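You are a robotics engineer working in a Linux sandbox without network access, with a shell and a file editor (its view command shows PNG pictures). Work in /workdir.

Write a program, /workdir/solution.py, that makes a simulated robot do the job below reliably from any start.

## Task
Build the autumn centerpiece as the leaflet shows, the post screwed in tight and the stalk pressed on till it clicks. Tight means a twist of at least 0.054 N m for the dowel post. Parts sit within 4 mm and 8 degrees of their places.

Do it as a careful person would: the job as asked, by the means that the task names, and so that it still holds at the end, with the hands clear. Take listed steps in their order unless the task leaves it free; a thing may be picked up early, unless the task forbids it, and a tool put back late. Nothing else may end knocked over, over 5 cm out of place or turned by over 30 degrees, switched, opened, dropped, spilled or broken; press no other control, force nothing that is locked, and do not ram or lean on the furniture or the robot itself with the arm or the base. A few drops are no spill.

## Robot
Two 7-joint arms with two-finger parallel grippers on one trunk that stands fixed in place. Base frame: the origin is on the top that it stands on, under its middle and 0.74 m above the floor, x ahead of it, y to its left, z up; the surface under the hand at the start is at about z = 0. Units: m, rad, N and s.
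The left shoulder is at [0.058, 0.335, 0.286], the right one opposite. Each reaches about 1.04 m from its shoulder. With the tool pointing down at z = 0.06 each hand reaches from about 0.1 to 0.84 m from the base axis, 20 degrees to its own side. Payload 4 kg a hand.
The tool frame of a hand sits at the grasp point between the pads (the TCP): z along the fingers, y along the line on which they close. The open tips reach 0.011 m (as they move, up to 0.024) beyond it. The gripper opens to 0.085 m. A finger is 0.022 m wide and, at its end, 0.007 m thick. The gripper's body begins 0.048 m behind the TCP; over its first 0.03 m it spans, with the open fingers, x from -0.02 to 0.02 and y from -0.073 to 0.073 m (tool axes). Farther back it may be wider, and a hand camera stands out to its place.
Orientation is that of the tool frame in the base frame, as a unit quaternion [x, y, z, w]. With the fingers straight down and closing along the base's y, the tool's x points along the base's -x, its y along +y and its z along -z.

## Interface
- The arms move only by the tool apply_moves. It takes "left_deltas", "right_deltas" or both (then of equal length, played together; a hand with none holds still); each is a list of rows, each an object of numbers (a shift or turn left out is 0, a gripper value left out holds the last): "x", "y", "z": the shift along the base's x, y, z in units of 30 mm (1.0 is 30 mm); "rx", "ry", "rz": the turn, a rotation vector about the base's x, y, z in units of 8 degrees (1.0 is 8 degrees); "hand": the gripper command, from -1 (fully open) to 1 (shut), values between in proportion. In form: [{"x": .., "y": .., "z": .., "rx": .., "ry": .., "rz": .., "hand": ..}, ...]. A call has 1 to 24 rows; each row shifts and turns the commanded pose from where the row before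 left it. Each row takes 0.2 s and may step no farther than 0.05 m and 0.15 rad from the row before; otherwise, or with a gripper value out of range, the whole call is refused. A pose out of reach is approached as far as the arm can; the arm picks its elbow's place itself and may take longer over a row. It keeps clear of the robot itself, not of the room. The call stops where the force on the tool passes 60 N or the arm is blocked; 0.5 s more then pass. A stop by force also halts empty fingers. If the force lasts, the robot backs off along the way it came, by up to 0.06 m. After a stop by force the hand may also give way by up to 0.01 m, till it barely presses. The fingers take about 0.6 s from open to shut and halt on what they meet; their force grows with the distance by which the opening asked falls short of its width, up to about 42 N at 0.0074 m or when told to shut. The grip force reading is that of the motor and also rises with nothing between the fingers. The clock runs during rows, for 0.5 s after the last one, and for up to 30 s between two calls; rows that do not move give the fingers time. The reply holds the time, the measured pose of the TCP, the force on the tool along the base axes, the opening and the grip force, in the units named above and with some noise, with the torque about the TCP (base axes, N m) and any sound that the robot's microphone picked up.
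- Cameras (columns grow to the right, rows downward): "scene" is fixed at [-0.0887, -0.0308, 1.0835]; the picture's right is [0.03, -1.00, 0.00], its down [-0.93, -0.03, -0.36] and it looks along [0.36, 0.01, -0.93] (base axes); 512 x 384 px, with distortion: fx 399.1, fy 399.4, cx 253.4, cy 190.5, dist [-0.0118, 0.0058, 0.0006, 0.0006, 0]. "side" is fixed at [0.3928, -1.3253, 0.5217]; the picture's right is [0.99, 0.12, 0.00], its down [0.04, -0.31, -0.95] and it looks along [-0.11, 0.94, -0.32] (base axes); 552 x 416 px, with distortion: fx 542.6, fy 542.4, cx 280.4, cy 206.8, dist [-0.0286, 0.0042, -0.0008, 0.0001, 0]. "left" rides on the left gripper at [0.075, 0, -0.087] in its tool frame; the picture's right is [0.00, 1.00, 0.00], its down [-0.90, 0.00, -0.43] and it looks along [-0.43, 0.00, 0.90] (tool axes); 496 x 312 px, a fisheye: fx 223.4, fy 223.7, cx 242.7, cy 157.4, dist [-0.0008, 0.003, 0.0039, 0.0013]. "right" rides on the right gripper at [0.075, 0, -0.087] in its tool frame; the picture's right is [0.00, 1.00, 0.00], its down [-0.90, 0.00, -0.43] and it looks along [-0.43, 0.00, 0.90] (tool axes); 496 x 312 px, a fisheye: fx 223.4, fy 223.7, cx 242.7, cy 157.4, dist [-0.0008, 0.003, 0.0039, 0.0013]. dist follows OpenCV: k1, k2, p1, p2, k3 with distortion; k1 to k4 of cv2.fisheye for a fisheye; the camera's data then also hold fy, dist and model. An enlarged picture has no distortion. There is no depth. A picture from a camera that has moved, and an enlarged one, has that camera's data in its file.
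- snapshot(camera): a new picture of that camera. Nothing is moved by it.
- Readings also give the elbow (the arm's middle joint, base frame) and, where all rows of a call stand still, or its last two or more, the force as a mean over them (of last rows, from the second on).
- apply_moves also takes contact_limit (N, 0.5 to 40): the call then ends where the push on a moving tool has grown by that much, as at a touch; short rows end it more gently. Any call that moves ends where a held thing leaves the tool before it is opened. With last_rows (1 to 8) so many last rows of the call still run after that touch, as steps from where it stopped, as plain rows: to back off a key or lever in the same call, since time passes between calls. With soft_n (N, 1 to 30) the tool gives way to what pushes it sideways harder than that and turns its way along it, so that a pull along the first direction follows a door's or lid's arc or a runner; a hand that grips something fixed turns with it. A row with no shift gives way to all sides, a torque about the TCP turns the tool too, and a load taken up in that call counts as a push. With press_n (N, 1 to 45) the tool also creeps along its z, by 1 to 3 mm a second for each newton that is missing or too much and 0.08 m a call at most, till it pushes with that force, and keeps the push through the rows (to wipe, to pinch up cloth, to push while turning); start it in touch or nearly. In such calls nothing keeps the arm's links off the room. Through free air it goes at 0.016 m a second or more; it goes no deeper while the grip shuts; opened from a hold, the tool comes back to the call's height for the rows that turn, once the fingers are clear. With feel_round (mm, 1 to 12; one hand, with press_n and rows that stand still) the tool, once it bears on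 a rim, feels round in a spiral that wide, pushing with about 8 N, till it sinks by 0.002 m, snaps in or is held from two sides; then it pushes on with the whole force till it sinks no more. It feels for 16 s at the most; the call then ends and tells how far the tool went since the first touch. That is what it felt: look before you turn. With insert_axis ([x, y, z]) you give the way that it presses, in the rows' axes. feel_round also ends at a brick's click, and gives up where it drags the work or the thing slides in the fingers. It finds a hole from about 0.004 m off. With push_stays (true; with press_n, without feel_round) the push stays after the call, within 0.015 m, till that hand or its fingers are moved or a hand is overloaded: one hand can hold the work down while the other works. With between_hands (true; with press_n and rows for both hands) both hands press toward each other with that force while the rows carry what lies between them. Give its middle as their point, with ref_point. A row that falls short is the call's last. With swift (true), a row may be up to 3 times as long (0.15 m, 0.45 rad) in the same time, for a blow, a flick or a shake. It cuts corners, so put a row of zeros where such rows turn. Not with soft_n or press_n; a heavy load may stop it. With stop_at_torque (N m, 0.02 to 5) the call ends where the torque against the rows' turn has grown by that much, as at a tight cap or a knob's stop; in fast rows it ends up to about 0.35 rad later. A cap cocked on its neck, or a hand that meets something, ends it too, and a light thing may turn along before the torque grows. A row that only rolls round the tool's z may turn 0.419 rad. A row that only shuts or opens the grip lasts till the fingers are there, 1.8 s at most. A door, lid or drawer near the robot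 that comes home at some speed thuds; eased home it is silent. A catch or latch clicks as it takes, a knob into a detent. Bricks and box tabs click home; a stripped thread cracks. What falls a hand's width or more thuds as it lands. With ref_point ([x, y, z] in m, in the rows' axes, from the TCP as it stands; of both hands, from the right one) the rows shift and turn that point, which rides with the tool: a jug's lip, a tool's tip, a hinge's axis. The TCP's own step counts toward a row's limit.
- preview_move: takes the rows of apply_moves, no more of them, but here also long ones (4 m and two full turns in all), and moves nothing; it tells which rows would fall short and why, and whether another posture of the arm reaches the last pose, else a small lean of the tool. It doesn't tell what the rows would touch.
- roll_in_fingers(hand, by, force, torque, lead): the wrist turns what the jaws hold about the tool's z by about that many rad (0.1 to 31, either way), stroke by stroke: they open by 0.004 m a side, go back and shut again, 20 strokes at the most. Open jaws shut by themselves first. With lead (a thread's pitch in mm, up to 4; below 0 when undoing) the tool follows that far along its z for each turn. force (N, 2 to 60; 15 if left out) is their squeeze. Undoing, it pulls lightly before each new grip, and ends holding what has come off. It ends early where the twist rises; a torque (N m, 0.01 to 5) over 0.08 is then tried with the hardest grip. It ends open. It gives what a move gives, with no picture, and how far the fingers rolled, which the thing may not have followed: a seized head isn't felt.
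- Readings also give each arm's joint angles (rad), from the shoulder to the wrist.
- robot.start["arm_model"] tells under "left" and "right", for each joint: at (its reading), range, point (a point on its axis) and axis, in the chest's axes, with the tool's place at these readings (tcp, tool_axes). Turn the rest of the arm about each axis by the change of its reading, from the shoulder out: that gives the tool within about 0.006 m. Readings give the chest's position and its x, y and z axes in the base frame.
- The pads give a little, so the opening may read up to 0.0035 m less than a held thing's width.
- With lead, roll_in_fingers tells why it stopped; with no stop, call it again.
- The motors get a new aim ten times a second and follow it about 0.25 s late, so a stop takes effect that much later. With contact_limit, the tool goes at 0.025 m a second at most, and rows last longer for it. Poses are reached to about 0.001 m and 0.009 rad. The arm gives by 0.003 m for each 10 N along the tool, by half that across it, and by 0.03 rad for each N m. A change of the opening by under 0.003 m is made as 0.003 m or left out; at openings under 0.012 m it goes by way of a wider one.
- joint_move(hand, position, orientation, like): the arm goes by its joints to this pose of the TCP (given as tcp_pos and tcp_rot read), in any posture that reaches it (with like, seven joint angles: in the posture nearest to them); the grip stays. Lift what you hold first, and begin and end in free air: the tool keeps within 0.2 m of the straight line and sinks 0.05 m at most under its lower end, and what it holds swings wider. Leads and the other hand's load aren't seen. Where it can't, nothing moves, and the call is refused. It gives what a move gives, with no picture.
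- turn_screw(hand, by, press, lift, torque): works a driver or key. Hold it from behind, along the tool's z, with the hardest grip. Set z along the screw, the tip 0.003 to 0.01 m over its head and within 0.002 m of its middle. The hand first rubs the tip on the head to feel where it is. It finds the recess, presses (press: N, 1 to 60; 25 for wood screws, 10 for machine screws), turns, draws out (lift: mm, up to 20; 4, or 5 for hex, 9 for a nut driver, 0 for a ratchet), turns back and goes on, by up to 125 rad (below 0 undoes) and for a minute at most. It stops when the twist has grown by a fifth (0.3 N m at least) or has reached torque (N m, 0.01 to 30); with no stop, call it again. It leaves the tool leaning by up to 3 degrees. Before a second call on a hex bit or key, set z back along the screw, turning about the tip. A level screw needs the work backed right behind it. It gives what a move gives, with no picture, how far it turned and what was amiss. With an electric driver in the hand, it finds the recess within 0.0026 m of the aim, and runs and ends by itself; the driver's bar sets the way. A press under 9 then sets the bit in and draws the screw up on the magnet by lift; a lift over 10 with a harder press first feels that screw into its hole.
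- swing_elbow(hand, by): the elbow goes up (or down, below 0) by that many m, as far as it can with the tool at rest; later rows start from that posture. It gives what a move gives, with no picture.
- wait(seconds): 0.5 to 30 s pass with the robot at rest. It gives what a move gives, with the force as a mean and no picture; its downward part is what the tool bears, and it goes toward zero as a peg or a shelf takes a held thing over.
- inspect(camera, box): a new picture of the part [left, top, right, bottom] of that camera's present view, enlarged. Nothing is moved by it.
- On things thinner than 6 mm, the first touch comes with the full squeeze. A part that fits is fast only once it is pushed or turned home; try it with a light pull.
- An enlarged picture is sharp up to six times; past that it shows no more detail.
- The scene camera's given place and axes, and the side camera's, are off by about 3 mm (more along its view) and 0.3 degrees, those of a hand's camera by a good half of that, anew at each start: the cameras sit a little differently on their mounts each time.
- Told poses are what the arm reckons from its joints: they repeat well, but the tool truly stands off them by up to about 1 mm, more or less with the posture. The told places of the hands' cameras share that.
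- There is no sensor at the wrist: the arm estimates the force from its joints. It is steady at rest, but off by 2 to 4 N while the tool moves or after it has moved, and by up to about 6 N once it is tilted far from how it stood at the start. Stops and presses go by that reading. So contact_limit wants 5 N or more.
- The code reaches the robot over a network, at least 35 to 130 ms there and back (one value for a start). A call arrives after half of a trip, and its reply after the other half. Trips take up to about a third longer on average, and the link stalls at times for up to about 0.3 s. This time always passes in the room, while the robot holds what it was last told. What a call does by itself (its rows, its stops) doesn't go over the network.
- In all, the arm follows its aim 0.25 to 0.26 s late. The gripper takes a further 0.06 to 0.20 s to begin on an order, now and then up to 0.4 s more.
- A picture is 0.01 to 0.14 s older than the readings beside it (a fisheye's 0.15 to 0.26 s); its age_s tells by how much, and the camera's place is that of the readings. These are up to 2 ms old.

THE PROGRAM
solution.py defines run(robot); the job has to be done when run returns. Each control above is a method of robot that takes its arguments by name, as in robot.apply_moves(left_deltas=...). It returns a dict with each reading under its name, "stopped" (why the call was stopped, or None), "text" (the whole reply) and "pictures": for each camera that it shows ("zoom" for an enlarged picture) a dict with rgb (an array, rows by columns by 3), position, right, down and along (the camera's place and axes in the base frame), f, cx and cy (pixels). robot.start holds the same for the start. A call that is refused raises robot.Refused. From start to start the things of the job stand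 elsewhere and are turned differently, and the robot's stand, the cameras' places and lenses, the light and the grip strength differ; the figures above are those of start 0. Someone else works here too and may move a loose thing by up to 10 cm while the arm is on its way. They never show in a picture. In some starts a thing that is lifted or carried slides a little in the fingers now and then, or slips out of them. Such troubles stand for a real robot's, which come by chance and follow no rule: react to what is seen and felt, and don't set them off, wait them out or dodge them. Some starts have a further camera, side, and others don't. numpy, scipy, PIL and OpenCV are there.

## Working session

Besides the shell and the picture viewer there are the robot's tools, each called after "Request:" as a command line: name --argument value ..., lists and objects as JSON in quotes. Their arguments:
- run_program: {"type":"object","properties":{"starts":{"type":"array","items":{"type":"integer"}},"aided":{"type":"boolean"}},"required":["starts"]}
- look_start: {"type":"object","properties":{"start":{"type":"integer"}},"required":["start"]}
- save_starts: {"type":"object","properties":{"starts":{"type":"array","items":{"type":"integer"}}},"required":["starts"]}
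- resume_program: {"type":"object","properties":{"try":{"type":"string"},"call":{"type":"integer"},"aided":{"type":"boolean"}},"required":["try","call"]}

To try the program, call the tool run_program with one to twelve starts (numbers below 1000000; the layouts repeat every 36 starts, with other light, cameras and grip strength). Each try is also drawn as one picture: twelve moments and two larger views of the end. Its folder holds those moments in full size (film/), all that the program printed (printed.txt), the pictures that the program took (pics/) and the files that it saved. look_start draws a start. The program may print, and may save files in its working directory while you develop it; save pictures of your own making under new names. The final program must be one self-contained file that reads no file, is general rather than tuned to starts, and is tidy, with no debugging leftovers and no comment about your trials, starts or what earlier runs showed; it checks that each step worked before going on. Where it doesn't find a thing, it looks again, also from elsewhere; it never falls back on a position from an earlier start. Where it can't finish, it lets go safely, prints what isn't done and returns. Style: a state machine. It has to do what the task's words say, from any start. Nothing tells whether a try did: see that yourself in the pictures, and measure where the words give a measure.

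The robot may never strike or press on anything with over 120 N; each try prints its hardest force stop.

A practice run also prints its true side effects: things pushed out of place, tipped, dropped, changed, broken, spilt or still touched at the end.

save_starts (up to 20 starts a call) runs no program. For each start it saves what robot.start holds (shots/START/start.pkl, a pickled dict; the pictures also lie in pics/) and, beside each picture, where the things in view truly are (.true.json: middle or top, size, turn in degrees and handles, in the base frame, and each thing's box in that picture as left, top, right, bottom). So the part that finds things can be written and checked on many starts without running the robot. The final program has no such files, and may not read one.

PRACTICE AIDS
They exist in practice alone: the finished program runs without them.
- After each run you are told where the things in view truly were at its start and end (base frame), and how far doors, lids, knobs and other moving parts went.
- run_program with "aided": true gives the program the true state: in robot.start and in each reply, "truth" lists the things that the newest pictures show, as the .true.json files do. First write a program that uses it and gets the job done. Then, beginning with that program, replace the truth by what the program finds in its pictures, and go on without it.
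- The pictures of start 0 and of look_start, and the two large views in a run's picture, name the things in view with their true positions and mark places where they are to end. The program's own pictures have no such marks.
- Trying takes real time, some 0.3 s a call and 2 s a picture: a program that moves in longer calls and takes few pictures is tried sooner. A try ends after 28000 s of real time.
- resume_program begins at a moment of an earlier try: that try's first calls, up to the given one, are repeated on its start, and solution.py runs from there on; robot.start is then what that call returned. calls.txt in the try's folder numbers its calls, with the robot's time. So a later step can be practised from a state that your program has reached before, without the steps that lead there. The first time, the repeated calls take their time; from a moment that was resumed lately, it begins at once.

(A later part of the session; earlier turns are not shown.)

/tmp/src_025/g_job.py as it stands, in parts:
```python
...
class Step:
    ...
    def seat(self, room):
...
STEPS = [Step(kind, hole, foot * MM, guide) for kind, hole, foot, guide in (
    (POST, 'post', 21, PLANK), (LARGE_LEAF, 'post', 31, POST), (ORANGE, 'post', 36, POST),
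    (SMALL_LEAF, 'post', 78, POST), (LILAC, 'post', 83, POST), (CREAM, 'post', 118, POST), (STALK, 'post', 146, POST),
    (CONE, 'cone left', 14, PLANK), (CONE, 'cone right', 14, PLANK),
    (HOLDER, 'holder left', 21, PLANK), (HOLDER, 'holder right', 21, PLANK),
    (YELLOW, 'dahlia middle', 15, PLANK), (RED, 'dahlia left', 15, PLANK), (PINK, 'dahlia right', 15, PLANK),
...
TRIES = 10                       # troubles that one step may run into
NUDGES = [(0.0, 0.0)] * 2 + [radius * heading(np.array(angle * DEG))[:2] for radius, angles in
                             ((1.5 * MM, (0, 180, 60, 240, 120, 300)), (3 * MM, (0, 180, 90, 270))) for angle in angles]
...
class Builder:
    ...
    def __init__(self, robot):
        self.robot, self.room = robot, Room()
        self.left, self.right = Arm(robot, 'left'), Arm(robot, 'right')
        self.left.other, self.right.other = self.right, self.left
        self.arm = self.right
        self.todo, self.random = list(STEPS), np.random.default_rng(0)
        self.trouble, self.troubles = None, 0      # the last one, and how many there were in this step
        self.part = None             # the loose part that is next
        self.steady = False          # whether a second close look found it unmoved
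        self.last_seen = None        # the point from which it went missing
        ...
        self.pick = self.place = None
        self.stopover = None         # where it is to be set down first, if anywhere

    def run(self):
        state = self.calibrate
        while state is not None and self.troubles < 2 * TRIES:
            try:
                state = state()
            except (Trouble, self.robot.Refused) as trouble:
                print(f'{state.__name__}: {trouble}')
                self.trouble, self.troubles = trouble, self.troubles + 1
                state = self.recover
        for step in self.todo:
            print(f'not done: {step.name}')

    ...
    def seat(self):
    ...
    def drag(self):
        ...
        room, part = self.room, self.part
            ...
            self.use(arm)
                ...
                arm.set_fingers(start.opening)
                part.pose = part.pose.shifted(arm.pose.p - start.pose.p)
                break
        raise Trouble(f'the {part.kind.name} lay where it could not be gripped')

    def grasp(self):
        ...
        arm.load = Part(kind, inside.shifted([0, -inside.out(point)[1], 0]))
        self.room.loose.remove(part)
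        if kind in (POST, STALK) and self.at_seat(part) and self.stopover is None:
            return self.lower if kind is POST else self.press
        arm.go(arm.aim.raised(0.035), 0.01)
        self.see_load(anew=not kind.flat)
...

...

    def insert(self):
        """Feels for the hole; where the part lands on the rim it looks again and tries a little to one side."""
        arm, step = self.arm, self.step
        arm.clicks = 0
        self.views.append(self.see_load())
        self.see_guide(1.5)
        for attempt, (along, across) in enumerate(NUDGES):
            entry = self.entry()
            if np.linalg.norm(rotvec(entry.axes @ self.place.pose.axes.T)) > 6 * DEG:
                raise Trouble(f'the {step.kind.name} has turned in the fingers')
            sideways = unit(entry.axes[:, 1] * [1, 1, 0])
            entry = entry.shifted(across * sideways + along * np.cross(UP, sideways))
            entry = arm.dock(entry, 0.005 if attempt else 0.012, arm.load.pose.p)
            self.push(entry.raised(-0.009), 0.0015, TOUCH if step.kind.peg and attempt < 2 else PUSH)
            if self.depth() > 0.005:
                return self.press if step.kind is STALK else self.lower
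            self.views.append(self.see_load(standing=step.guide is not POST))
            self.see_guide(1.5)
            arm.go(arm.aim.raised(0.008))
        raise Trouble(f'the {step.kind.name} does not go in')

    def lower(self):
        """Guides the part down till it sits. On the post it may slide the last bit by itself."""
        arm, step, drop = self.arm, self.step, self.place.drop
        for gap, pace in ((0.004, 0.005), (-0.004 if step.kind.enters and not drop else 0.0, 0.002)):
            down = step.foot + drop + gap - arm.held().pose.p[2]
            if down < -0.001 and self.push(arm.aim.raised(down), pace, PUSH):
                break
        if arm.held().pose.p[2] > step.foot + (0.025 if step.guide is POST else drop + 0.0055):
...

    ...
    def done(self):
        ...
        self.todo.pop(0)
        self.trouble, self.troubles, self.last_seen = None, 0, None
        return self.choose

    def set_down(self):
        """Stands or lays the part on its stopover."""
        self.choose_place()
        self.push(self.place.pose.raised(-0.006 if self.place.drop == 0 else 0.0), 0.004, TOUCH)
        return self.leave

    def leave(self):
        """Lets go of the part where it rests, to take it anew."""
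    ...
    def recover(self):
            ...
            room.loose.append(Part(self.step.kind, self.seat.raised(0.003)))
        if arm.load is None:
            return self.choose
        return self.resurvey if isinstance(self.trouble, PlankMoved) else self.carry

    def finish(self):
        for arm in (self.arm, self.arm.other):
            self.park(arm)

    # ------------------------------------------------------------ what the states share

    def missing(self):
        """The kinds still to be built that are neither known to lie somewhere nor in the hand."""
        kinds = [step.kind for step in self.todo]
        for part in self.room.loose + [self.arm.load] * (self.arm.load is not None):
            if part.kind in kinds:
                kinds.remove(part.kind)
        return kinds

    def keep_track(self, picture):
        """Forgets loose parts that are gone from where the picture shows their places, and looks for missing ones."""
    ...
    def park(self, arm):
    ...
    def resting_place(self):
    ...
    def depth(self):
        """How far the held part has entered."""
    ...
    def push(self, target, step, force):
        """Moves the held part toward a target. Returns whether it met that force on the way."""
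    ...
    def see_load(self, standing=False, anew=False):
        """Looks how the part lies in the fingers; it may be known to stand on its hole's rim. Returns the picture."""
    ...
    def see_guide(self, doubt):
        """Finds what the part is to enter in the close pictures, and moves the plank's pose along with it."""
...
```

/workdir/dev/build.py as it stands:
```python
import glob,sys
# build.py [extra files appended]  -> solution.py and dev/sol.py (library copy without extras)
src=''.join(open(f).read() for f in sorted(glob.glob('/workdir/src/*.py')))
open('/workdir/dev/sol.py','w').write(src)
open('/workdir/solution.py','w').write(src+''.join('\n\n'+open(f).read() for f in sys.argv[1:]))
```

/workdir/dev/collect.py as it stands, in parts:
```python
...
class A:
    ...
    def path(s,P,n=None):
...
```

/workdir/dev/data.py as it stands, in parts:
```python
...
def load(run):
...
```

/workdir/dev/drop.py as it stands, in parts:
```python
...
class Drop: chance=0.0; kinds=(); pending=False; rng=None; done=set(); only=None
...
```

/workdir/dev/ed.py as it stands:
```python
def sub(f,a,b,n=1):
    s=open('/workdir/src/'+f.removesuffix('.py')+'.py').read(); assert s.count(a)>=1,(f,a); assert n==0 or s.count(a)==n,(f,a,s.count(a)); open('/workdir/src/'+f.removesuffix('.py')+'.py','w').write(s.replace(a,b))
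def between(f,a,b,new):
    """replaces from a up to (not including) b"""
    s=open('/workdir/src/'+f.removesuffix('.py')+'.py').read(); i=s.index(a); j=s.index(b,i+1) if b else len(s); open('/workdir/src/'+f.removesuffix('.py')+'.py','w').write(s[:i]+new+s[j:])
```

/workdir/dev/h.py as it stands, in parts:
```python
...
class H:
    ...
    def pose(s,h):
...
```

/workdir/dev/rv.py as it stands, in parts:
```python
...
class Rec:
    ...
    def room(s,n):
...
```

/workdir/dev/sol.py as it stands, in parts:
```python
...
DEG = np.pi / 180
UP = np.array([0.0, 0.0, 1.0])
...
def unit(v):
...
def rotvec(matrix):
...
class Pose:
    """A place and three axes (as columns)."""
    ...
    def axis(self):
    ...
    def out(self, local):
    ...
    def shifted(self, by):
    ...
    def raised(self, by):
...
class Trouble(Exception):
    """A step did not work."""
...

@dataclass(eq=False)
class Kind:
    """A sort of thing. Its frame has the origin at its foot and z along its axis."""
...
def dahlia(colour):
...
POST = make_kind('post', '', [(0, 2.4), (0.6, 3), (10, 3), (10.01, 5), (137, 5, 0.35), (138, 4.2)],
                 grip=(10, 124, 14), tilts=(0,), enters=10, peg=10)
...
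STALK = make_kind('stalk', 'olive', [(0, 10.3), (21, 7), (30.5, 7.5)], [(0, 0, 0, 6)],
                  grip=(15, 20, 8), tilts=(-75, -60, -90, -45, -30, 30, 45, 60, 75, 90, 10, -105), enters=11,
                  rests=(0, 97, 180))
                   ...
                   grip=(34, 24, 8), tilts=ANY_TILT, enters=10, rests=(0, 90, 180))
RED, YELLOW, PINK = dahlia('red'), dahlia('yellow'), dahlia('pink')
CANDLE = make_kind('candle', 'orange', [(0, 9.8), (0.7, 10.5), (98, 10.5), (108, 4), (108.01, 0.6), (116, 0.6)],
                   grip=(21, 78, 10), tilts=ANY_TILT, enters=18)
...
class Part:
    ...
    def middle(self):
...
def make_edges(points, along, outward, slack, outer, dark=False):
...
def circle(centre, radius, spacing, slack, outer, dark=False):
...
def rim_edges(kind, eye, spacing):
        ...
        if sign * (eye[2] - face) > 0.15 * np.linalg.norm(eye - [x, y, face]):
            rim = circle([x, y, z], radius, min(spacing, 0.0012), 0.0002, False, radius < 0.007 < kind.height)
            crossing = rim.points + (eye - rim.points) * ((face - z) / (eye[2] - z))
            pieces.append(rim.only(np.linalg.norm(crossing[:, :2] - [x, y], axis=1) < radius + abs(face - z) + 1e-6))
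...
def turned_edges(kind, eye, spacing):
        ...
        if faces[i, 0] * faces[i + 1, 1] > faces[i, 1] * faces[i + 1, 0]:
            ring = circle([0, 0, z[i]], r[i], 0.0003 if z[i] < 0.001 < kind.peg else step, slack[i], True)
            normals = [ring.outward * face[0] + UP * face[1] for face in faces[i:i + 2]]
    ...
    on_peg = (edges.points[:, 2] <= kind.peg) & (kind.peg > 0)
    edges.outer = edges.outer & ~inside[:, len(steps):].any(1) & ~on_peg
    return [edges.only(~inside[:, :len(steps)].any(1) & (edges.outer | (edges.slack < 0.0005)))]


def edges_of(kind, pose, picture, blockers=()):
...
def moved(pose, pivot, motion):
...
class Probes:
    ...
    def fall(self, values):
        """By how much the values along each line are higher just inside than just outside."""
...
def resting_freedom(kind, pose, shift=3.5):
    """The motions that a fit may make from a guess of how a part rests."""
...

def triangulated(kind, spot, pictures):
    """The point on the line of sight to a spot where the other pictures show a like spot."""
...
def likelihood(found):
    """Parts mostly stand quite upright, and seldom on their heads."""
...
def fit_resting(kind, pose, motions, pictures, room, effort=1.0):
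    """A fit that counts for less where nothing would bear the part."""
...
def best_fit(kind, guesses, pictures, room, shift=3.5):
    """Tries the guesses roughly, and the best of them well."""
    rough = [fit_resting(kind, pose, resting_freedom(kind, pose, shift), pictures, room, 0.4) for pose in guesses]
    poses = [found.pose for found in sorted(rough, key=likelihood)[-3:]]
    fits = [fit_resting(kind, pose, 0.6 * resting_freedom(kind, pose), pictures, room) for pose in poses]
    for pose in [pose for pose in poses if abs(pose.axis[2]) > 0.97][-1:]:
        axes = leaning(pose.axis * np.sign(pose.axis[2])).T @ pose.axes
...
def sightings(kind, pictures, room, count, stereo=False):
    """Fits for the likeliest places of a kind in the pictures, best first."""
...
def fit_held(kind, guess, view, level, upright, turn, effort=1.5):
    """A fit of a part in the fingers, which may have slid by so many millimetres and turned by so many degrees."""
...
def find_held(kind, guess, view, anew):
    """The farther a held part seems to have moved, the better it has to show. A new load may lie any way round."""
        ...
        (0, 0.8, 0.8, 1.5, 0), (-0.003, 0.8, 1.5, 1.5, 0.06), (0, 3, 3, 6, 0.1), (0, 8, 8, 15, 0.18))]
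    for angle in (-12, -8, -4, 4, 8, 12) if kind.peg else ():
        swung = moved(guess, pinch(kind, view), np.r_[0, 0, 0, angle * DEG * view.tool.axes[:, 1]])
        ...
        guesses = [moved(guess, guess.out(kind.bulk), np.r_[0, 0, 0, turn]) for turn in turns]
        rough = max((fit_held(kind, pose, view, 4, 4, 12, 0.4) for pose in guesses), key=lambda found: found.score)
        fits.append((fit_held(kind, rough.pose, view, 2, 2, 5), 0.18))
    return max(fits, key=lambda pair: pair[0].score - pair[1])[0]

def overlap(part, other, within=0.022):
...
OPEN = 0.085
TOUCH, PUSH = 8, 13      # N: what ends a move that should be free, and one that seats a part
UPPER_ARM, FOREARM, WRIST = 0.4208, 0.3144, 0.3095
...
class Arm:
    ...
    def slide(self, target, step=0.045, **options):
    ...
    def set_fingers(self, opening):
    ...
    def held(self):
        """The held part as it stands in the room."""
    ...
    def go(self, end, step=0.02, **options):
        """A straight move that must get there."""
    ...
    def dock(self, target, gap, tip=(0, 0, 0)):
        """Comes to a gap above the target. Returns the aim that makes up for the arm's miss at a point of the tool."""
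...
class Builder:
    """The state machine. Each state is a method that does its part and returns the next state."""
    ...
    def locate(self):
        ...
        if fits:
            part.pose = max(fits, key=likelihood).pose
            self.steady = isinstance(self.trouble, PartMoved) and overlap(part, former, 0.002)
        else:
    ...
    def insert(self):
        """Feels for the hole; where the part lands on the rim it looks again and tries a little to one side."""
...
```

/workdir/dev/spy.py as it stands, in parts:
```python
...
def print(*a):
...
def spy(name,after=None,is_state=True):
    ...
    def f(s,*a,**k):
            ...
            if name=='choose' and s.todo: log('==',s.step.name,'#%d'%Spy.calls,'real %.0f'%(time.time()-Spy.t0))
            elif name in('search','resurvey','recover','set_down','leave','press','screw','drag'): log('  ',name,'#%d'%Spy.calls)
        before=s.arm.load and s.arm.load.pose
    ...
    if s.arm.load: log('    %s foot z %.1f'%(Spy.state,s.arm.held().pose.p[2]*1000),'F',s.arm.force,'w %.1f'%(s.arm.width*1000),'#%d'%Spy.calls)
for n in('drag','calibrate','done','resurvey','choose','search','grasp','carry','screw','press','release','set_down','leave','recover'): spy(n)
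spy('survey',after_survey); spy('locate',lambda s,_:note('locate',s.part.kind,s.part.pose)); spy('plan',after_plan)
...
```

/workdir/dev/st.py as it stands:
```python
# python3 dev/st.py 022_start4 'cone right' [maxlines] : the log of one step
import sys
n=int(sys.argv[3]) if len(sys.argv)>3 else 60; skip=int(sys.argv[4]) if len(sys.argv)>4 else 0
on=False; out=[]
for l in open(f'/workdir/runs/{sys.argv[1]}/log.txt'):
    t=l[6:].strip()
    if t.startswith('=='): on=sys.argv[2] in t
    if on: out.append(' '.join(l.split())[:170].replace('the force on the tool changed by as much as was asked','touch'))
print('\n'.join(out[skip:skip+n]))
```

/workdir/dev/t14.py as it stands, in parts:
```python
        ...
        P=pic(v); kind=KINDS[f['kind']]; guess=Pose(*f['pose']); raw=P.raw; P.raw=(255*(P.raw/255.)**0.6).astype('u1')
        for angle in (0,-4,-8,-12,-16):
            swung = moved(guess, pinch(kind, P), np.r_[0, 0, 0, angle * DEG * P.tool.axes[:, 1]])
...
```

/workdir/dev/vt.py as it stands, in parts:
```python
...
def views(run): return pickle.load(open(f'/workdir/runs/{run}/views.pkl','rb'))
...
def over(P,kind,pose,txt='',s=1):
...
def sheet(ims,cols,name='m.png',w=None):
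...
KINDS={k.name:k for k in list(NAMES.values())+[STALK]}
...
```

View /workdir/m.png

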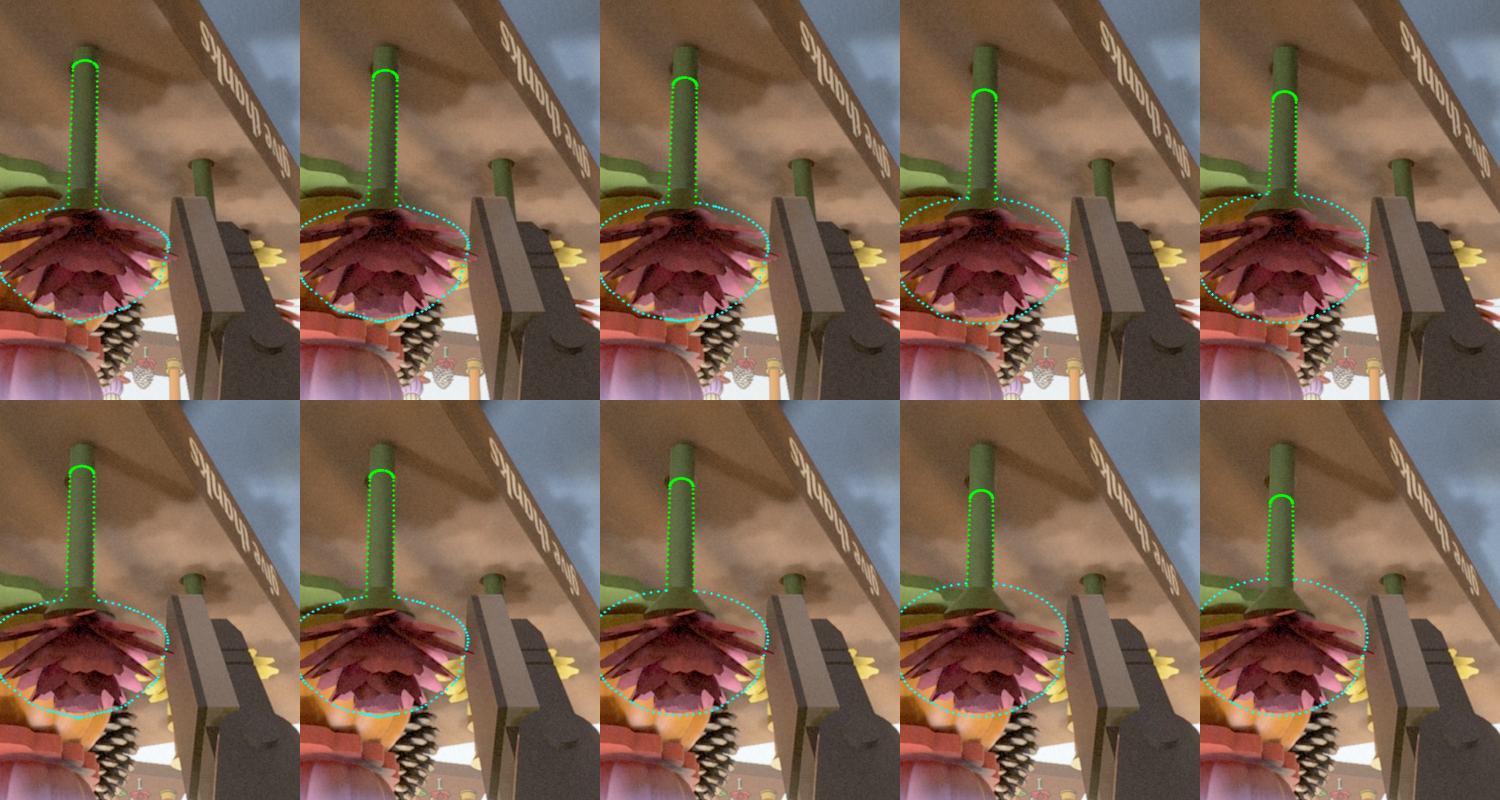

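```bash
cd /workdir; grep -n "dark" src/*.py dev/*.py | grep -v "^dev/sol.py" | cut -c1-170
```

```text
src/c_vision.py:96:    dark: np.ndarray        # whether it runs round a dark hole
src/c_vision.py:102:def make_edges(points, along, outward, slack, outer, dark=False):
src/c_vision.py:104:                 *(np.broadcast_to(value, len(points)) for value in (slack, outer, dark)))
src/c_vision.py:111:def circle(centre, radius, spacing, slack, outer, dark=False):
src/c_vision.py:113:    return make_edges(centre + radius * out, np.cross(UP, out), out, slack, outer, dark)
src/c_vision.py:232:        self.contrast = np.tanh(-2 * self.fall(tones[..., 2])) * edges.dark[:, None]
src/c_vision.py:235:        self.edge *= np.where((edges.outer & bool(colours) | edges.dark)[:, None], 0.75 + 0.25 * self.contrast, 1)
dev/stalks.py:1:# locate the stalk in each survey by its dark olive colour, for labelling
```

```bash
cd /workdir; python3 - <<'E'
import sys; sys.path.insert(0,'/workdir/dev')
from ed import *
sub('c_vision',"""    dark: np.ndarray        # whether it runs round a dark hole
""","""    hint: np.ndarray        # how the tones inside it differ from those outside, where that is known
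""")
sub('c_vision',"""def make_edges(points, along, outward, slack, outer, dark=False):
    return Edges(points, np.broadcast_to(along, points.shape), np.broadcast_to(outward, points.shape),
                 *(np.broadcast_to(value, len(points)) for value in (slack, outer, dark)))
""","""def make_edges(points, along, outward, slack, outer, hint=0.0):
    along, outward, hint = (np.broadcast_to(vector, points.shape) for vector in (along, outward, hint))
    return Edges(points, along, outward, np.broadcast_to(slack, len(points)), np.broadcast_to(outer, len(points)), hint)
""")
sub('c_vision',"def circle(centre, radius, spacing, slack, outer, dark=False):","def circle(centre, radius, spacing, slack, outer, hint=0.0):")
sub('c_vision',"out, slack, outer, dark)","out, slack, outer, hint)")
sub('c_vision',"""            rim = circle([x, y, z], radius, min(spacing, 0.0012), 0.0002, False, radius < 0.007 < kind.height)
""","""            dark = radius < 0.007 < kind.height
            rim = circle([x, y, z], radius, min(spacing, 0.0012), 0.0002, False, DARKER * dark)
""")
sub('c_vision',"""    edges.outer = edges.outer & ~inside[:, len(steps):].any(1) & ~on_peg
""","""    edges.outer = edges.outer & ~inside[:, len(steps):].any(1)
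    edges.hint = np.outer(edges.outer & on_peg, GREENER * (kind in DAHLIAS))
    edges.outer &= ~on_peg
""")
sub('c_vision',"""        self.contrast = np.tanh(-2 * self.fall(tones[..., 2])) * edges.dark[:, None]
""","""        self.contrast = np.tanh(self.fall((tones * edges.hint[:, None]).sum(2)))
""")
sub('c_vision',"""        self.edge *= np.where((edges.outer & bool(colours) | edges.dark)[:, None], 0.75 + 0.25 * self.contrast, 1)
""","""        foreseen = edges.outer & bool(colours) | edges.hint.any(1)
        self.edge *= np.where(foreseen[:, None], 0.75 + 0.25 * self.contrast, 1)
""")
sub('c_vision',"""@dataclass
class Edges:""","""DARKER, GREENER = np.array([0, 0, -2.0]), np.array([-2.0, 0, 0])


@dataclass
class Edges:""")
sub('b_kit',"RED, YELLOW, PINK = dahlia('red'), dahlia('yellow'), dahlia('pink')","RED, YELLOW, PINK = DAHLIAS = dahlia('red'), dahlia('yellow'), dahlia('pink')")
E
python3 dev/build.py; cd dev; export OMP_NUM_THREADS=1; sed -i 's/(0,-4,-8,-12,-16)/(0,4,8,12,16)/' t14.py; python3 t14.py & python3 t12.py; wait
```

```text
204 0 1.63 0.60 tilt 0.5 162 86
204 4 1.63 0.61 tilt 3.9 165 86
204 8 1.72 0.60 tilt 7.3 167 88
204 12 1.70 0.61 tilt 9.0 161 82
204 16 1.71 0.57 tilt 12.1 163 83
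244 0 1.66 0.44 tilt 0.3 164 91
244 4 1.66 0.45 tilt 3.6 162 87
244 8 1.64 0.47 tilt 7.7 162 86
244 12 1.74 0.47 tilt 11.4 167 89
244 16 1.74 0.49 tilt 14.5 167 87
tip off after a pitch error of 0,-10,-5,-2.5,2.5,5,10
 [0.07 0.2  0.15 0.17 0.15 0.34 0.16] 
 [0.15 0.41 0.31 0.65 0.41 0.89 0.88]
5/2(1.8) 7/6(1.3) 6/5(1.2) 0/1(1.4) 0/0(1.1) 0/1(0.9) 7/7(0.5) 9/9(0.5) 9/9(1.0) 7/8(1.2) 8/10(2.5) 10/11(1.9) 8/10(1.8) 9/10(1.8) 11/13(1.9) 9/12(1.4) 8/10(1.4) 10/10(1.0) 11/12(2.1) 10/13(1.5) 3/20(2.2)
```

```bash
cd /workdir; python3 - <<'E'
import sys; sys.path.insert(0,'/workdir/dev')
from ed import *
sub('c_vision',"0.0003 if z[i] < 0.001 < kind.peg else step","0.0003 if kind in DAHLIAS and z[i] < 0.001 else step")
sub('d2_find',"if kind.peg else ():","if kind in DAHLIAS else ():")
sub('d2_find',"""    \"\"\"Tries the guesses roughly, and the best of them well.\"\"\"
""","""    \"\"\"Tries the guesses roughly, and the best of them well: also end for end if it lies, or quite level if not.\"\"\"
""")
sub('d2_find',"""    fits = [fit_resting(kind, pose, 0.6 * resting_freedom(kind, pose), pictures, room) for pose in poses]
""","""    if abs(poses[-1].axis[2]) < 0.97 and not kind.flat:
        poses.append(moved(poses[-1], poses[-1].out(kind.bulk), np.r_[0, 0, 0, np.pi * poses[-1].axes[:, 0]]))
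    fits = [fit_resting(kind, pose, 0.6 * resting_freedom(kind, pose), pictures, room) for pose in poses]
""")
E
python3 dev/build.py; python3 dev/st.py 025_start17 'candle at holder right' 30 | cut -c1-170
```

```text
1509 == candle at holder right #790 real 2470
1509 search #790
1513 ~~ moved dinner candle [122.0 -91.0 89.0] -> [ 258.0 -183.0 11.0] tilt 0 90 yaw -152.0 21.0
1513 == candle at holder right #793 real 2474
1532 ~~ moved dinner candle [122.0 -91.0 89.0] -> [ 258.0 -183.0 11.0] tilt 0 90 yaw -152.0 21.0
1535 ~~ moved dinner candle [122.0 -91.0 89.0] -> [ 258.0 -183.0 11.0] tilt 0 90 yaw -152.0 21.0
1535 ~~ moved dinner candle [122.0 -91.0 89.0] -> [ 258.0 -183.0 11.0] tilt 0 90 yaw -152.0 21.0
1535 locate candle pics [196, 197] 0.84(0.83)+0.75 err [-1.9 5.8 -1.7] tilt 90/90
1535 plan right tilt 90 price 6.8 w 21 cost 9.2+0.1 open 37 drop 0 #806
1560 ~~ moved dinner candle [122.0 -91.0 89.0] -> [ 258.0 -183.0 11.0] tilt 0 90 yaw -152.0 21.0
1567 load d[ 0.1 0.5 -0.4] 0.5deg candle pics [200] 0.62(0.62)+0.68 err [-2.2 7.0 -0.9] tilt 90/90
1576 DROPPED at [ 182.8 -137.0 138.8]
1576 !!! carry: dropped on purpose
1576 recover #820
1578 == candle at holder right #822 real 2546
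1578 search #822
1585 ~~ moved dinner candle [122.0 -91.0 89.0] -> [ 164.0 -171.0 31.0] tilt 0 117 yaw -152.0 -17.0
1585 == candle at holder right #826 real 2551
1591 ~~ moved dinner candle [122.0 -91.0 89.0] -> [ 164.0 -171.0 31.0] tilt 0 117 yaw -152.0 -17.0
1594 ~~ moved dinner candle [122.0 -91.0 89.0] -> [ 164.0 -171.0 31.0] tilt 0 117 yaw -152.0 -17.0
1594 ~~ moved dinner candle [122.0 -91.0 89.0] -> [ 164.0 -171.0 31.0] tilt 0 117 yaw -152.0 -17.0
1594 locate candle pics [202, 203] 0.51(0.43)+0.85 err [-5.4 17.9 7.6] tilt 60/117
1594 plan right tilt -55 price 3.3 w 21 cost 6.9+0.1 open 30 drop 0 #835
1606 ~~ moved dinner candle [122.0 -91.0 89.0] -> [ 164.0 -171.0 31.0] tilt 0 117 yaw -152.0 -17.0
1606 FAILED candle pics [205] 0.58(0.58)+0.83 err [-3.4 12.0 7.9] tilt 60/117
1606 !!! grasp: the candle has moved
1606 recover #837
1609 == candle at holder right #839 real 2580
1612 ~~ moved dinner candle [122.0 -91.0 89.0] -> [ 164.0 -171.0 31.0] tilt 0 117 yaw -152.0 -17.0
1615 ~~ moved dinner candle [122.0 -91.0 89.0] -> [ 164.0 -171.0 31.0] tilt 0 117 yaw -152.0 -17.0
```

```bash
cd /workdir; cat > dev/t15.py <<'E'
from rv import *
R=Rec('025_start17'); ims=[]
def err(kind,pose,v):
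    m=pose.out([0,0,0.054]); t=min((t for t in v['truth'] if NAMES.get(t['name']) is kind),key=lambda t:np.linalg.norm(m-t['centre']))
    return '%s tilt %.0f/%d'%((m-t['centre'])*1000,np.degrees(np.arccos(pose.axis[2])),t['tilt'])
for f in R.fits:
    if f['kind']=='candle' and f['pics'][0]>194 and f['tag']=='locate':
        V=[R[n] for n in f['pics']]; room=R.room(f['pics'][0]); room.loose=[p for p in room.loose if p.kind is not CANDLE]
        b=best_fit(CANDLE,[Pose(*f['pose'])],V,room); print(f['pics'],'%.2f+%.2f'%(f['support'],f['fill']),'-> %.2f+%.2f'%(b.support,b.fill),err(CANDLE,b.pose,V[-1].v))
        for s in sightings(CANDLE,V,room,2,stereo=True): print('     sighting %.2f+%.2f'%(s.support,s.fill),err(CANDLE,s.pose,V[-1].v))
        ims+=[over(P,CANDLE,b.pose) for P in V]
    if f['kind']=='candle' and f['pics'][0]>194 and f['tag'].startswith('load') and f['state']=='grasp':
        P=R[f['pics'][0]]; b=find_held(CANDLE,Pose(*f['pose']),P,True); print(f['pics'],'held %.2f+%.2f'%(f['support'],f['fill']),'-> %.2f+%.2f'%(b.support,b.fill),err(CANDLE,b.pose,P.v)); ims.append(over(P,CANDLE,b.pose))
sheet(ims[:8],4,w=400)
E
cd dev; python3 t15.py
```

```text
[196, 197] 0.84+0.75 -> 0.93+0.75 [ 0.48 -0.77 -1.83] tilt 90/90
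     sighting 0.76+0.66 [-4.09 11.61 -1.76] tilt 90/90
[200] held 0.62+0.68 -> 0.62+0.68 [-2.21  7.05 -0.66] tilt 90/90
[202, 203] 0.51+0.85 -> 0.57+0.86 [-3.96 13.61  5.73] tilt 63/117
     sighting 0.51+0.85 [-5.35 17.91  7.65] tilt 60/117
     sighting 0.43+0.83 [-5.2  21.41 10.89] tilt 58/117
[206, 207] 0.47+0.80 -> 0.47+0.80 [-4.65 16.12  6.3 ] tilt 62/117
[210, 211] 0.68+0.89 -> 0.89+0.88 [-0.22 -0.48 -1.9 ] tilt 117/117
     sighting 0.43+0.70 [-14.82   3.61 -20.94] tilt 87/117
[214] held 0.79+0.60 -> 0.79+0.60 [-1.75  6.34  2.67] tilt 63/117
```

View /workdir/m.png

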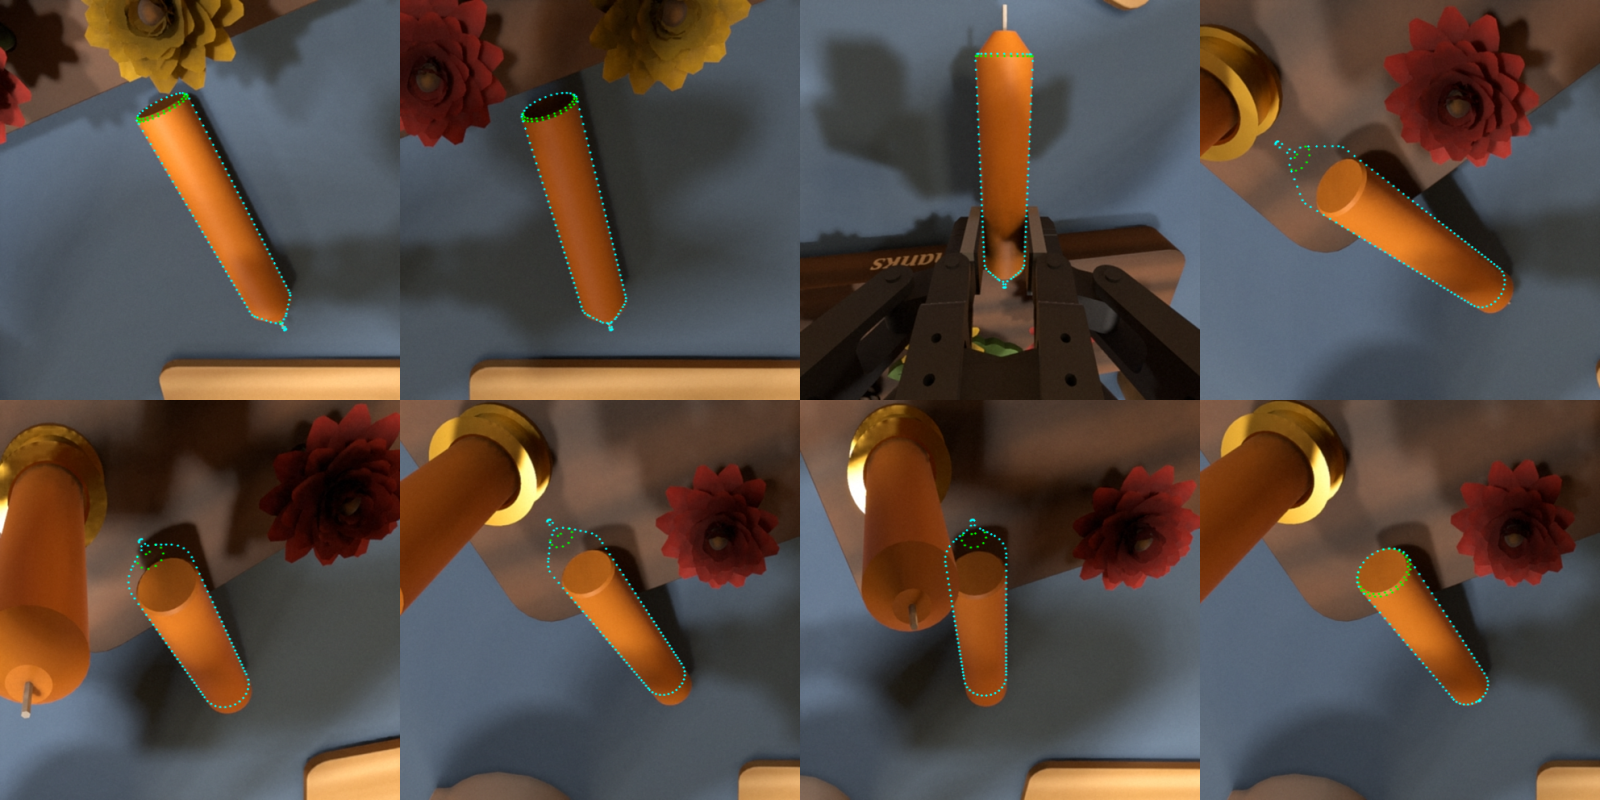

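```bash
cd /workdir; python3 - <<'E'
import sys; sys.path.insert(0,'/workdir/dev')
from ed import *
sub('d2_find',"""    \"\"\"Tries the guesses roughly, and the best of them well: also end for end if it lies, or quite level if not.\"\"\"
""","""    \"\"\"Tries the guesses roughly, and the best of them well.\"\"\"
""")
sub('d2_find',"""    if abs(poses[-1].axis[2]) < 0.97 and not kind.flat:
        poses.append(moved(poses[-1], poses[-1].out(kind.bulk), np.r_[0, 0, 0, np.pi * poses[-1].axes[:, 0]]))
""","")
sub('d2_find',"""def triangulated(""","""def lookalikes(kind, pose):
    \"\"\"Poses that show nearly the same flanks: end for end, and farther along the part's length.\"\"\"
    return [moved(pose, pose.out(kind.bulk), np.r_[share * kind.height * pose.axis, turn * pose.axes[:, 0]])
            for turn in (0, np.pi) for share in np.linspace(-0.18, 0.18, 7)]


def triangulated(""")
sub('d2_find',"""        rough = max((fit_held(kind, pose, view, 4, 4, 12, 0.4) for pose in guesses), key=lambda found: found.score)
        fits.append((fit_held(kind, rough.pose, view, 2, 2, 5), 0.18))
""","""        for poses, sizes, handicap in ((guesses, (4, 4, 12), 0.18), (lookalikes(kind, guess), (2, 2, 2), 0.12)):
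            rough = max((fit_held(kind, pose, view, *sizes, 0.4) for pose in poses), key=lambda found: found.score)
            fits.append((fit_held(kind, rough.pose, view, 2, 2, 5), handicap))
""")
sub('g_job',"""            part.pose = max(fits, key=likelihood).pose
""","""            best = max(fits, key=likelihood)
            if best.pose.axis[2] < 0.97:
                best = max(best, best_fit(kind, lookalikes(kind, best.pose), self.views, room), key=likelihood)
            part.pose = best.pose
""")
sub('../dev/t15',"b=best_fit(CANDLE,[Pose(*f['pose'])],V,room)","b=best_fit(CANDLE,lookalikes(CANDLE,Pose(*f['pose'])),V,room)")
sub('../dev/t15',"        for s in sightings","        for s in [] and sightings")
E
python3 dev/build.py; cd dev; python3 t15.py
```

```text
[196, 197] 0.84+0.75 -> 0.93+0.75 [ 0.48 -0.77 -1.84] tilt 90/90
[200] held 0.62+0.68 -> 0.73+0.82 [  7.62 -20.5   -1.96] tilt 89/90
[202, 203] 0.51+0.85 -> 0.98+0.92 [-0.26 -0.49 -1.6 ] tilt 117/117
[206, 207] 0.47+0.80 -> 0.87+0.88 [-0.2  -0.92 -2.42] tilt 117/117
[210, 211] 0.68+0.89 -> 0.89+0.88 [-0.2  -0.43 -1.79] tilt 117/117
[214] held 0.79+0.60 -> 0.97+0.62 [-0.07 -0.02  0.19] tilt 118/117
```

View /workdir/m.png

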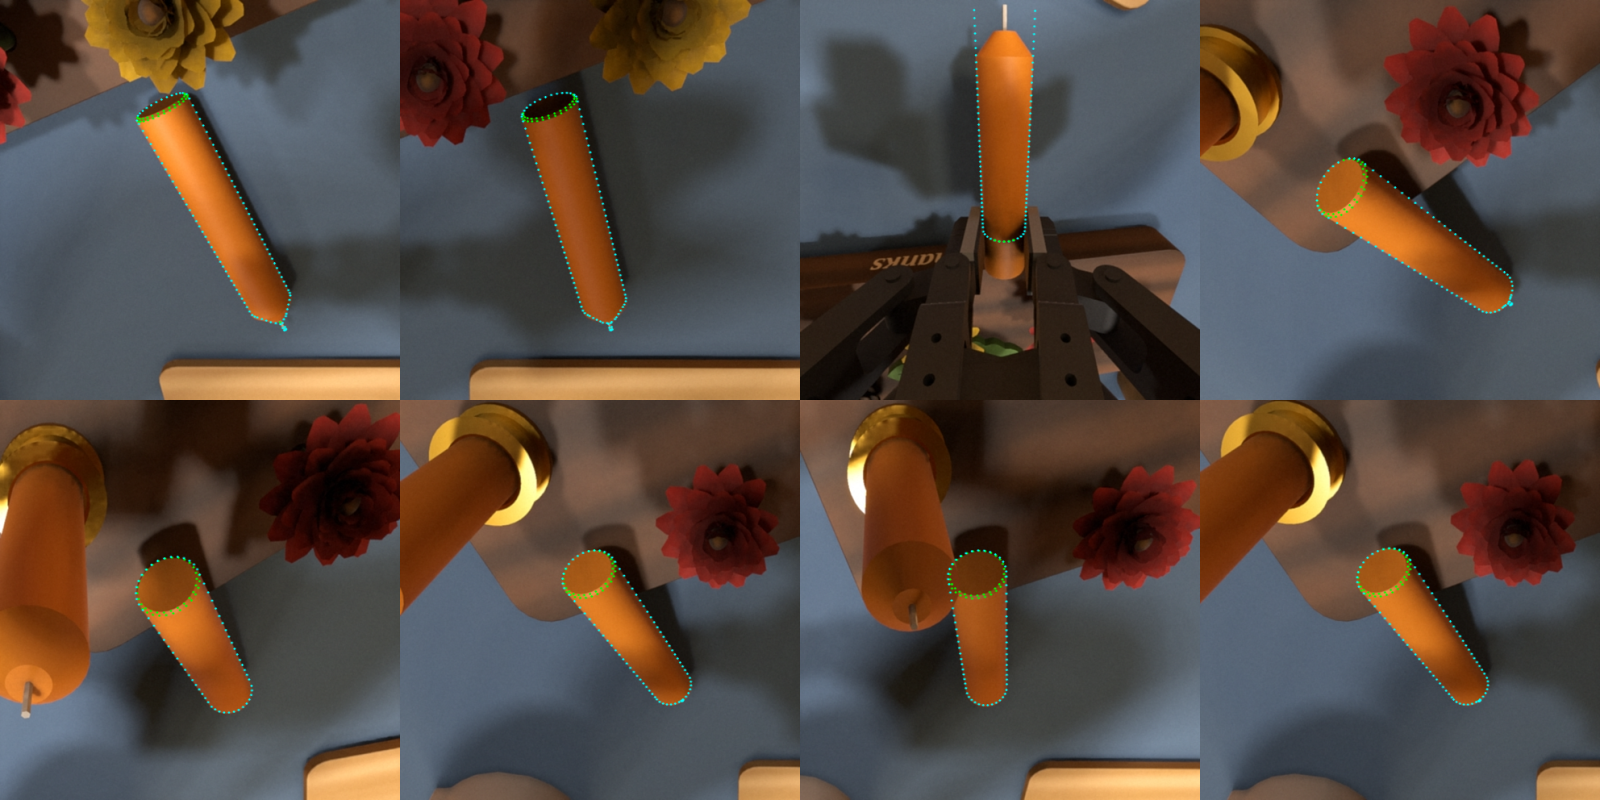

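```bash
cd /workdir; python3 - <<'E'
import sys; sys.path.insert(0,'/workdir/dev')
from ed import *
sub('d2_find',"""        for poses, sizes, handicap in ((guesses, (4, 4, 12), 0.18), (lookalikes(kind, guess), (2, 2, 2), 0.12)):
            rough = max((fit_held(kind, pose, view, *sizes, 0.4) for pose in poses), key=lambda found: found.score)
            fits.append((fit_held(kind, rough.pose, view, 2, 2, 5), handicap))
""","""        rough = max((fit_held(kind, pose, view, 4, 4, 12, 0.4) for pose in guesses), key=lambda found: found.score)
        fits.append((fit_held(kind, rough.pose, view, 2, 2, 5), 0.18))
""")
E
cat > dev/t16.py <<'E'
from rv import *
def err(kind,pose,v):
    m=pose.out([0,0,0.054 if kind is CANDLE else kind.height/2]); c=[t for t in v['truth'] if NAMES.get(t['name']) is kind]
    if not c: return 'tilt %.0f'%np.degrees(np.arccos(pose.axis[2]))
    t=min(c,key=lambda t:np.linalg.norm(m-t['centre']))
    return '%.1f mm %.0f/%d'%(np.linalg.norm(m-t['centre'])*1000,np.degrees(np.arccos(pose.axis[2])),t['tilt'])
for d in sorted(sum([glob.glob(f'/workdir/runs/{r}_start*') for r in sys.argv[1].split(',')],[])):
  if not os.path.exists(d+'/rec.pkl'): continue
  R=Rec(d)
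  for f in R.fits:
    kind=KINDS[f['kind']]; pose=Pose(*f['pose'])
    if f['tag']=='locate' and pose.axis[2]<0.97 and len(f['pics'])==2:
        V=[R[n] for n in f['pics']]; room=R.room(f['pics'][0]); room.loose=[p for p in room.loose if p.kind is not kind]
        a=best_fit(kind,[pose],V,room); b=best_fit(kind,lookalikes(kind,a.pose),V,room); R.cache.clear()
        ch=np.linalg.norm(b.pose.p-a.pose.p)>0.002 and likelihood(b)>likelihood(a)
        print(d[-11:],f['pics'][0],kind.name,'%.2f'%a.score,err(kind,a.pose,V[-1].v),*(['-> %.2f'%b.score,err(kind,b.pose,V[-1].v)] if ch else []),flush=True)
E
python3 dev/build.py; cd dev; export OMP_NUM_THREADS=1; (python3 t16.py 025,024 > /tmp/a.txt 2>&1 & python3 t16.py 020,021,022,023 > /tmp/b.txt 2>&1; wait); cat /tmp/a.txt /tmp/b.txt | wc -l; cat /tmp/a.txt /tmp/b.txt | awk '/->/ || /Error/ || $(NF-2)+0>3.5'
```

```text
245
025_start17 196 candle 1.29 6.4 mm 90/90 -> 1.38 2.0 mm 90/90
025_start17 202 candle 1.08 15.3 mm 63/117 -> 1.53 1.7 mm 117/117
025_start17 206 candle 0.95 17.9 mm 62/117 -> 1.40 2.6 mm 117/117
025_start17 210 candle 1.22 7.2 mm 63/117 -> 1.42 1.9 mm 117/117
025_start22 145 yellow dahlia 1.23 48.4 mm 30/180 -> 1.66 2.5 mm 176/180
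025_start38 162 red dahlia 1.34 16.3 mm 77/180 -> 1.51 17.2 mm 87/180
025_start41 155 pink dahlia 1.35 36.9 mm 14/180 -> 1.69 2.1 mm 179/180
/025_start9 104 cone 1.67 6.0 mm 103/123 -> 1.68 5.6 mm 104/123
/022_start2 107 cone 1.62 4.1 mm 68/108
/022_start4 425 cone 1.57 5.7 mm 82/116 -> 1.62 3.6 mm 76/116
/022_start6 118 cone 1.69 4.7 mm 61/149
```

```bash
cd /workdir; python3 - <<'E'
import sys; sys.path.insert(0,'/workdir/dev')
from ed import *
sub('g_job',"if best.pose.axis[2] < 0.97:","if best.pose.axis[2] < 0.995:")
between('g_job',"    def insert(self):","    def lower(self):",'''    def insert(self):
        """Feels for the hole; where the part does not enter it looks again and tries a little to one side."""
        arm, step = self.arm, self.step
        arm.clicks = 0
        self.views.append(self.see_load())
        self.see_guide(1.5)
        for along, across in NUDGES:
            entry = self.entry()
            if np.linalg.norm(rotvec(entry.axes @ self.place.pose.axes.T)) > 6 * DEG:
                raise Trouble(f'the {step.kind.name} has turned in the fingers')
            sideways = unit(entry.axes[:, 1] * [1, 1, 0])
            entry = arm.dock(entry.shifted(across * sideways + along * np.cross(UP, sideways)), 0.01, arm.load.pose.p)
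            for force in (TOUCH, PUSH, FIRM) if step.kind.peg else (PUSH,):     # harder only once a peg has caught
                self.push(entry.raised(-0.009), 0.0015, force)
                if not CAUGHT < self.depth() < ENTERED:
                    break
            if self.depth() >= ENTERED:
                return self.press if step.kind is STALK else self.lower
            standing = step.guide is not POST and self.depth() < CAUGHT
            if not standing:
                arm.go(arm.aim.raised(0.008))
            self.views.append(self.see_load(standing))
            self.see_guide(1.5)
            if standing:
                arm.go(arm.aim.raised(0.008))
        raise Trouble(f'the {step.kind.name} does not go in')

''')
sub('g_job',"""NUDGES = [""","""CAUGHT, ENTERED = 0.001, 0.005   # how deep a part is in its hole's chamfer, and in the hole
NUDGES = [""")
sub('e_arm',"TOUCH, PUSH = 8, 13      # N: what ends a move that should be free, and one that seats a part","TOUCH, PUSH, FIRM = 8, 13, 18      # N: what ends a move that should be free, and one that seats a part")
E
grep -n "rim_offset\|standing" src/g_job.py
```

```text
60:        self.rim_offset = 0.0        # how much higher than it is the hand's camera sees that place
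290:            standing = step.guide is not POST and self.depth() < CAUGHT
291:            if not standing:
293:            self.views.append(self.see_load(standing))
295:            if standing:
307:            self.see_load(standing=step.guide is not POST)
532:    def see_load(self, standing=False, anew=False):
537:        if standing:
538:            best = fit_held(kind, guess.raised(self.step.mouth + self.rim_offset - guess.p[2]), view, 0.8, 0.3, 4)
543:        elif not standing:
558:        self.rim_offset = found.pose.p[2] - guide.pose.p[2]
```

```bash
cd /workdir; python3 - <<'E'
import sys; sys.path.insert(0,'/workdir/dev')
from ed import *
sub('g_job',"""        while state is not None and self.troubles < 2 * TRIES:
            try:
                state = state()
            except (Trouble, self.robot.Refused) as trouble:
                print(f'{state.__name__}: {trouble}')
                self.trouble, self.troubles = trouble, self.troubles + 1
                state = self.recover
""","""        while state is not None and self.troubles <= 2 * TRIES:
            try:
                state = state()
            except (Trouble, ValueError, self.robot.Refused) as trouble:
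                print(f'{state.__name__}: {trouble}')
                self.trouble, self.troubles = trouble, self.troubles + 1
                state = self.recover if self.troubles < 2 * TRIES else self.abandon
""")
sub('g_job',"""        self.stopover = None         # where it is to be set down first, if anywhere
""","""        self.stopover = None         # where it is to be set down first, if anywhere
        self.regrip_at = 0           # the count of troubles at which the present grip is given up
        self.doubted = []            # steps whose parts may have been disturbed since
""")
sub('g_job',"""        self.room.loose.remove(part)
        if kind in (POST, STALK) and self.at_seat""","""        self.room.loose.remove(part)
        self.regrip_at = self.troubles + 3
        self.doubt_neighbours(part)
        if kind in (POST, STALK) and self.at_seat""")
sub('g_job',"""                part.pose = part.pose.shifted(arm.pose.p - start.pose.p)
""","""                self.doubt_neighbours(part)
                part.pose = part.pose.shifted(arm.pose.p - start.pose.p)
""")
sub('g_job',"""        self.trouble, self.troubles, self.last_seen = None, 0, None
        return self.choose
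""","""        self.trouble, self.troubles, self.last_seen = None, 0, None
        return self.review if self.doubted else self.choose

    def review(self):
        \"\"\"Takes up a finished step again, to check it.\"\"\"
        self.todo.insert(0, self.doubted.pop())
        seated = Part(self.step.kind, self.seat)
        self.room.built = [part for part in self.room.built if not overlap(part, seated, 0.001)]
        return self.check
""")
sub('g_job',"""        if arm.load is None:
            return self.choose
        return self.resurvey""","""        if arm.load is None:
            return self.choose
        if self.troubles >= self.regrip_at and self.stopover is None:
            self.stopover = self.resting_place()
        return self.resurvey""")
sub('g_job',"""            self.park(arm)

    # ------------------------------------------------------------ what the states share
""","""            self.park(arm)

    def abandon(self):
        \"\"\"The last resort: lowers what the hand holds till it rests, lets go and draws back.\"\"\"
        arm = self.arm
        if arm.load is not None:
            arm.slide(arm.aim.raised(-arm.held().middle[2]), 0.005, contact_limit=TOUCH)
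            arm.set_fingers(min(arm.width + 0.012, OPEN))
            arm.slide(arm.aim.raised(0.1))

    # ------------------------------------------------------------ what the states share
""")
sub('g_job',"""    def keep_track(self, picture):""","""    def doubt_neighbours(self, part):
        \"\"\"What is built right beside a part may be pulled along with it.\"\"\"
        tops = {step.hole: step for step in STEPS if step not in self.todo and step.hole != 'post'}
        for step in tops.values():
            reach = step.kind.size + part.kind.size + 0.02
            if step not in self.doubted and overlap(part, Part(step.kind, step.seat(self.room)), reach):
                self.doubted.append(step)

    def keep_track(self, picture):""")
sub('../dev/spy',"elif name in('search',","elif name=='review': log('== review',s.doubted[-1].name,'#%d'%Spy.calls)\n            elif name in('search',")
sub('../dev/spy',"for n in('drag',","for n in('review','abandon','drag',")
E
sed -n '/def recover/,/def finish/p' src/g_job.py
```

```text
    def recover(self):
        """Gets the hand clear after a trouble, and takes up the step again or gives up."""
        arm, room = self.arm, self.room
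        arm.call('wait', seconds=1.0)
        lost = arm.load is not None and not self.holds_it()
        if lost:
            self.last_seen, arm.load = arm.held().middle, None
        arm.slide(arm.clear_of(room, arm.pose), 0.015)
        if room.plank is None:
            return self.survey if self.troubles <= TRIES else None
        for hand in (arm, arm.other):
            if hand.tangled():
                hand.unwind(room.parking(hand).raised(0.09))
        if self.troubles > TRIES:
            self.stopover = arm.load and self.resting_place()
            return self.finish if arm.load is None else self.carry
        if lost and self.stopover is None and np.linalg.norm((self.last_seen - self.seat.p)[:2]) < 0.01:
            if self.step.kind not in (POST, STALK):
                return self.check
            room.loose.append(Part(self.step.kind, self.seat.raised(0.003)))
        if arm.load is None:
            return self.choose
        if self.troubles >= self.regrip_at and self.stopover is None:
            self.stopover = self.resting_place()
        return self.resurvey if isinstance(self.trouble, PlankMoved) else self.carry

    def finish(self):
```

```bash
cd /workdir; python3 - <<'E'
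import sys; sys.path.insert(0,'/workdir/dev')
from ed import *
sub('g_job',"""        tops = {step.hole: step for step in STEPS if step not in self.todo and step.hole != 'post'}
""","""        tops = {step.hole: step for step in STEPS if step not in self.todo and step.hole not in ('post', self.step.hole)}
""")
E
cat > /tmp/cfg.py <<'E'
Drop.chance=0.0; Drop.only=[11,12,13]
_dn=Builder.doubt_neighbours
def dn(s,part):
    if len(s.todo)==1 and not getattr(s,'reviewed',0): s.reviewed=1; s.doubted=[STEPS[11],STEPS[12]]
Builder.doubt_neighbours=dn
E
python3 dev/build.py dev/spy.py dev/drop.py /tmp/cfg.py; python3 -c "import solution"
```

```text
(no output)
```

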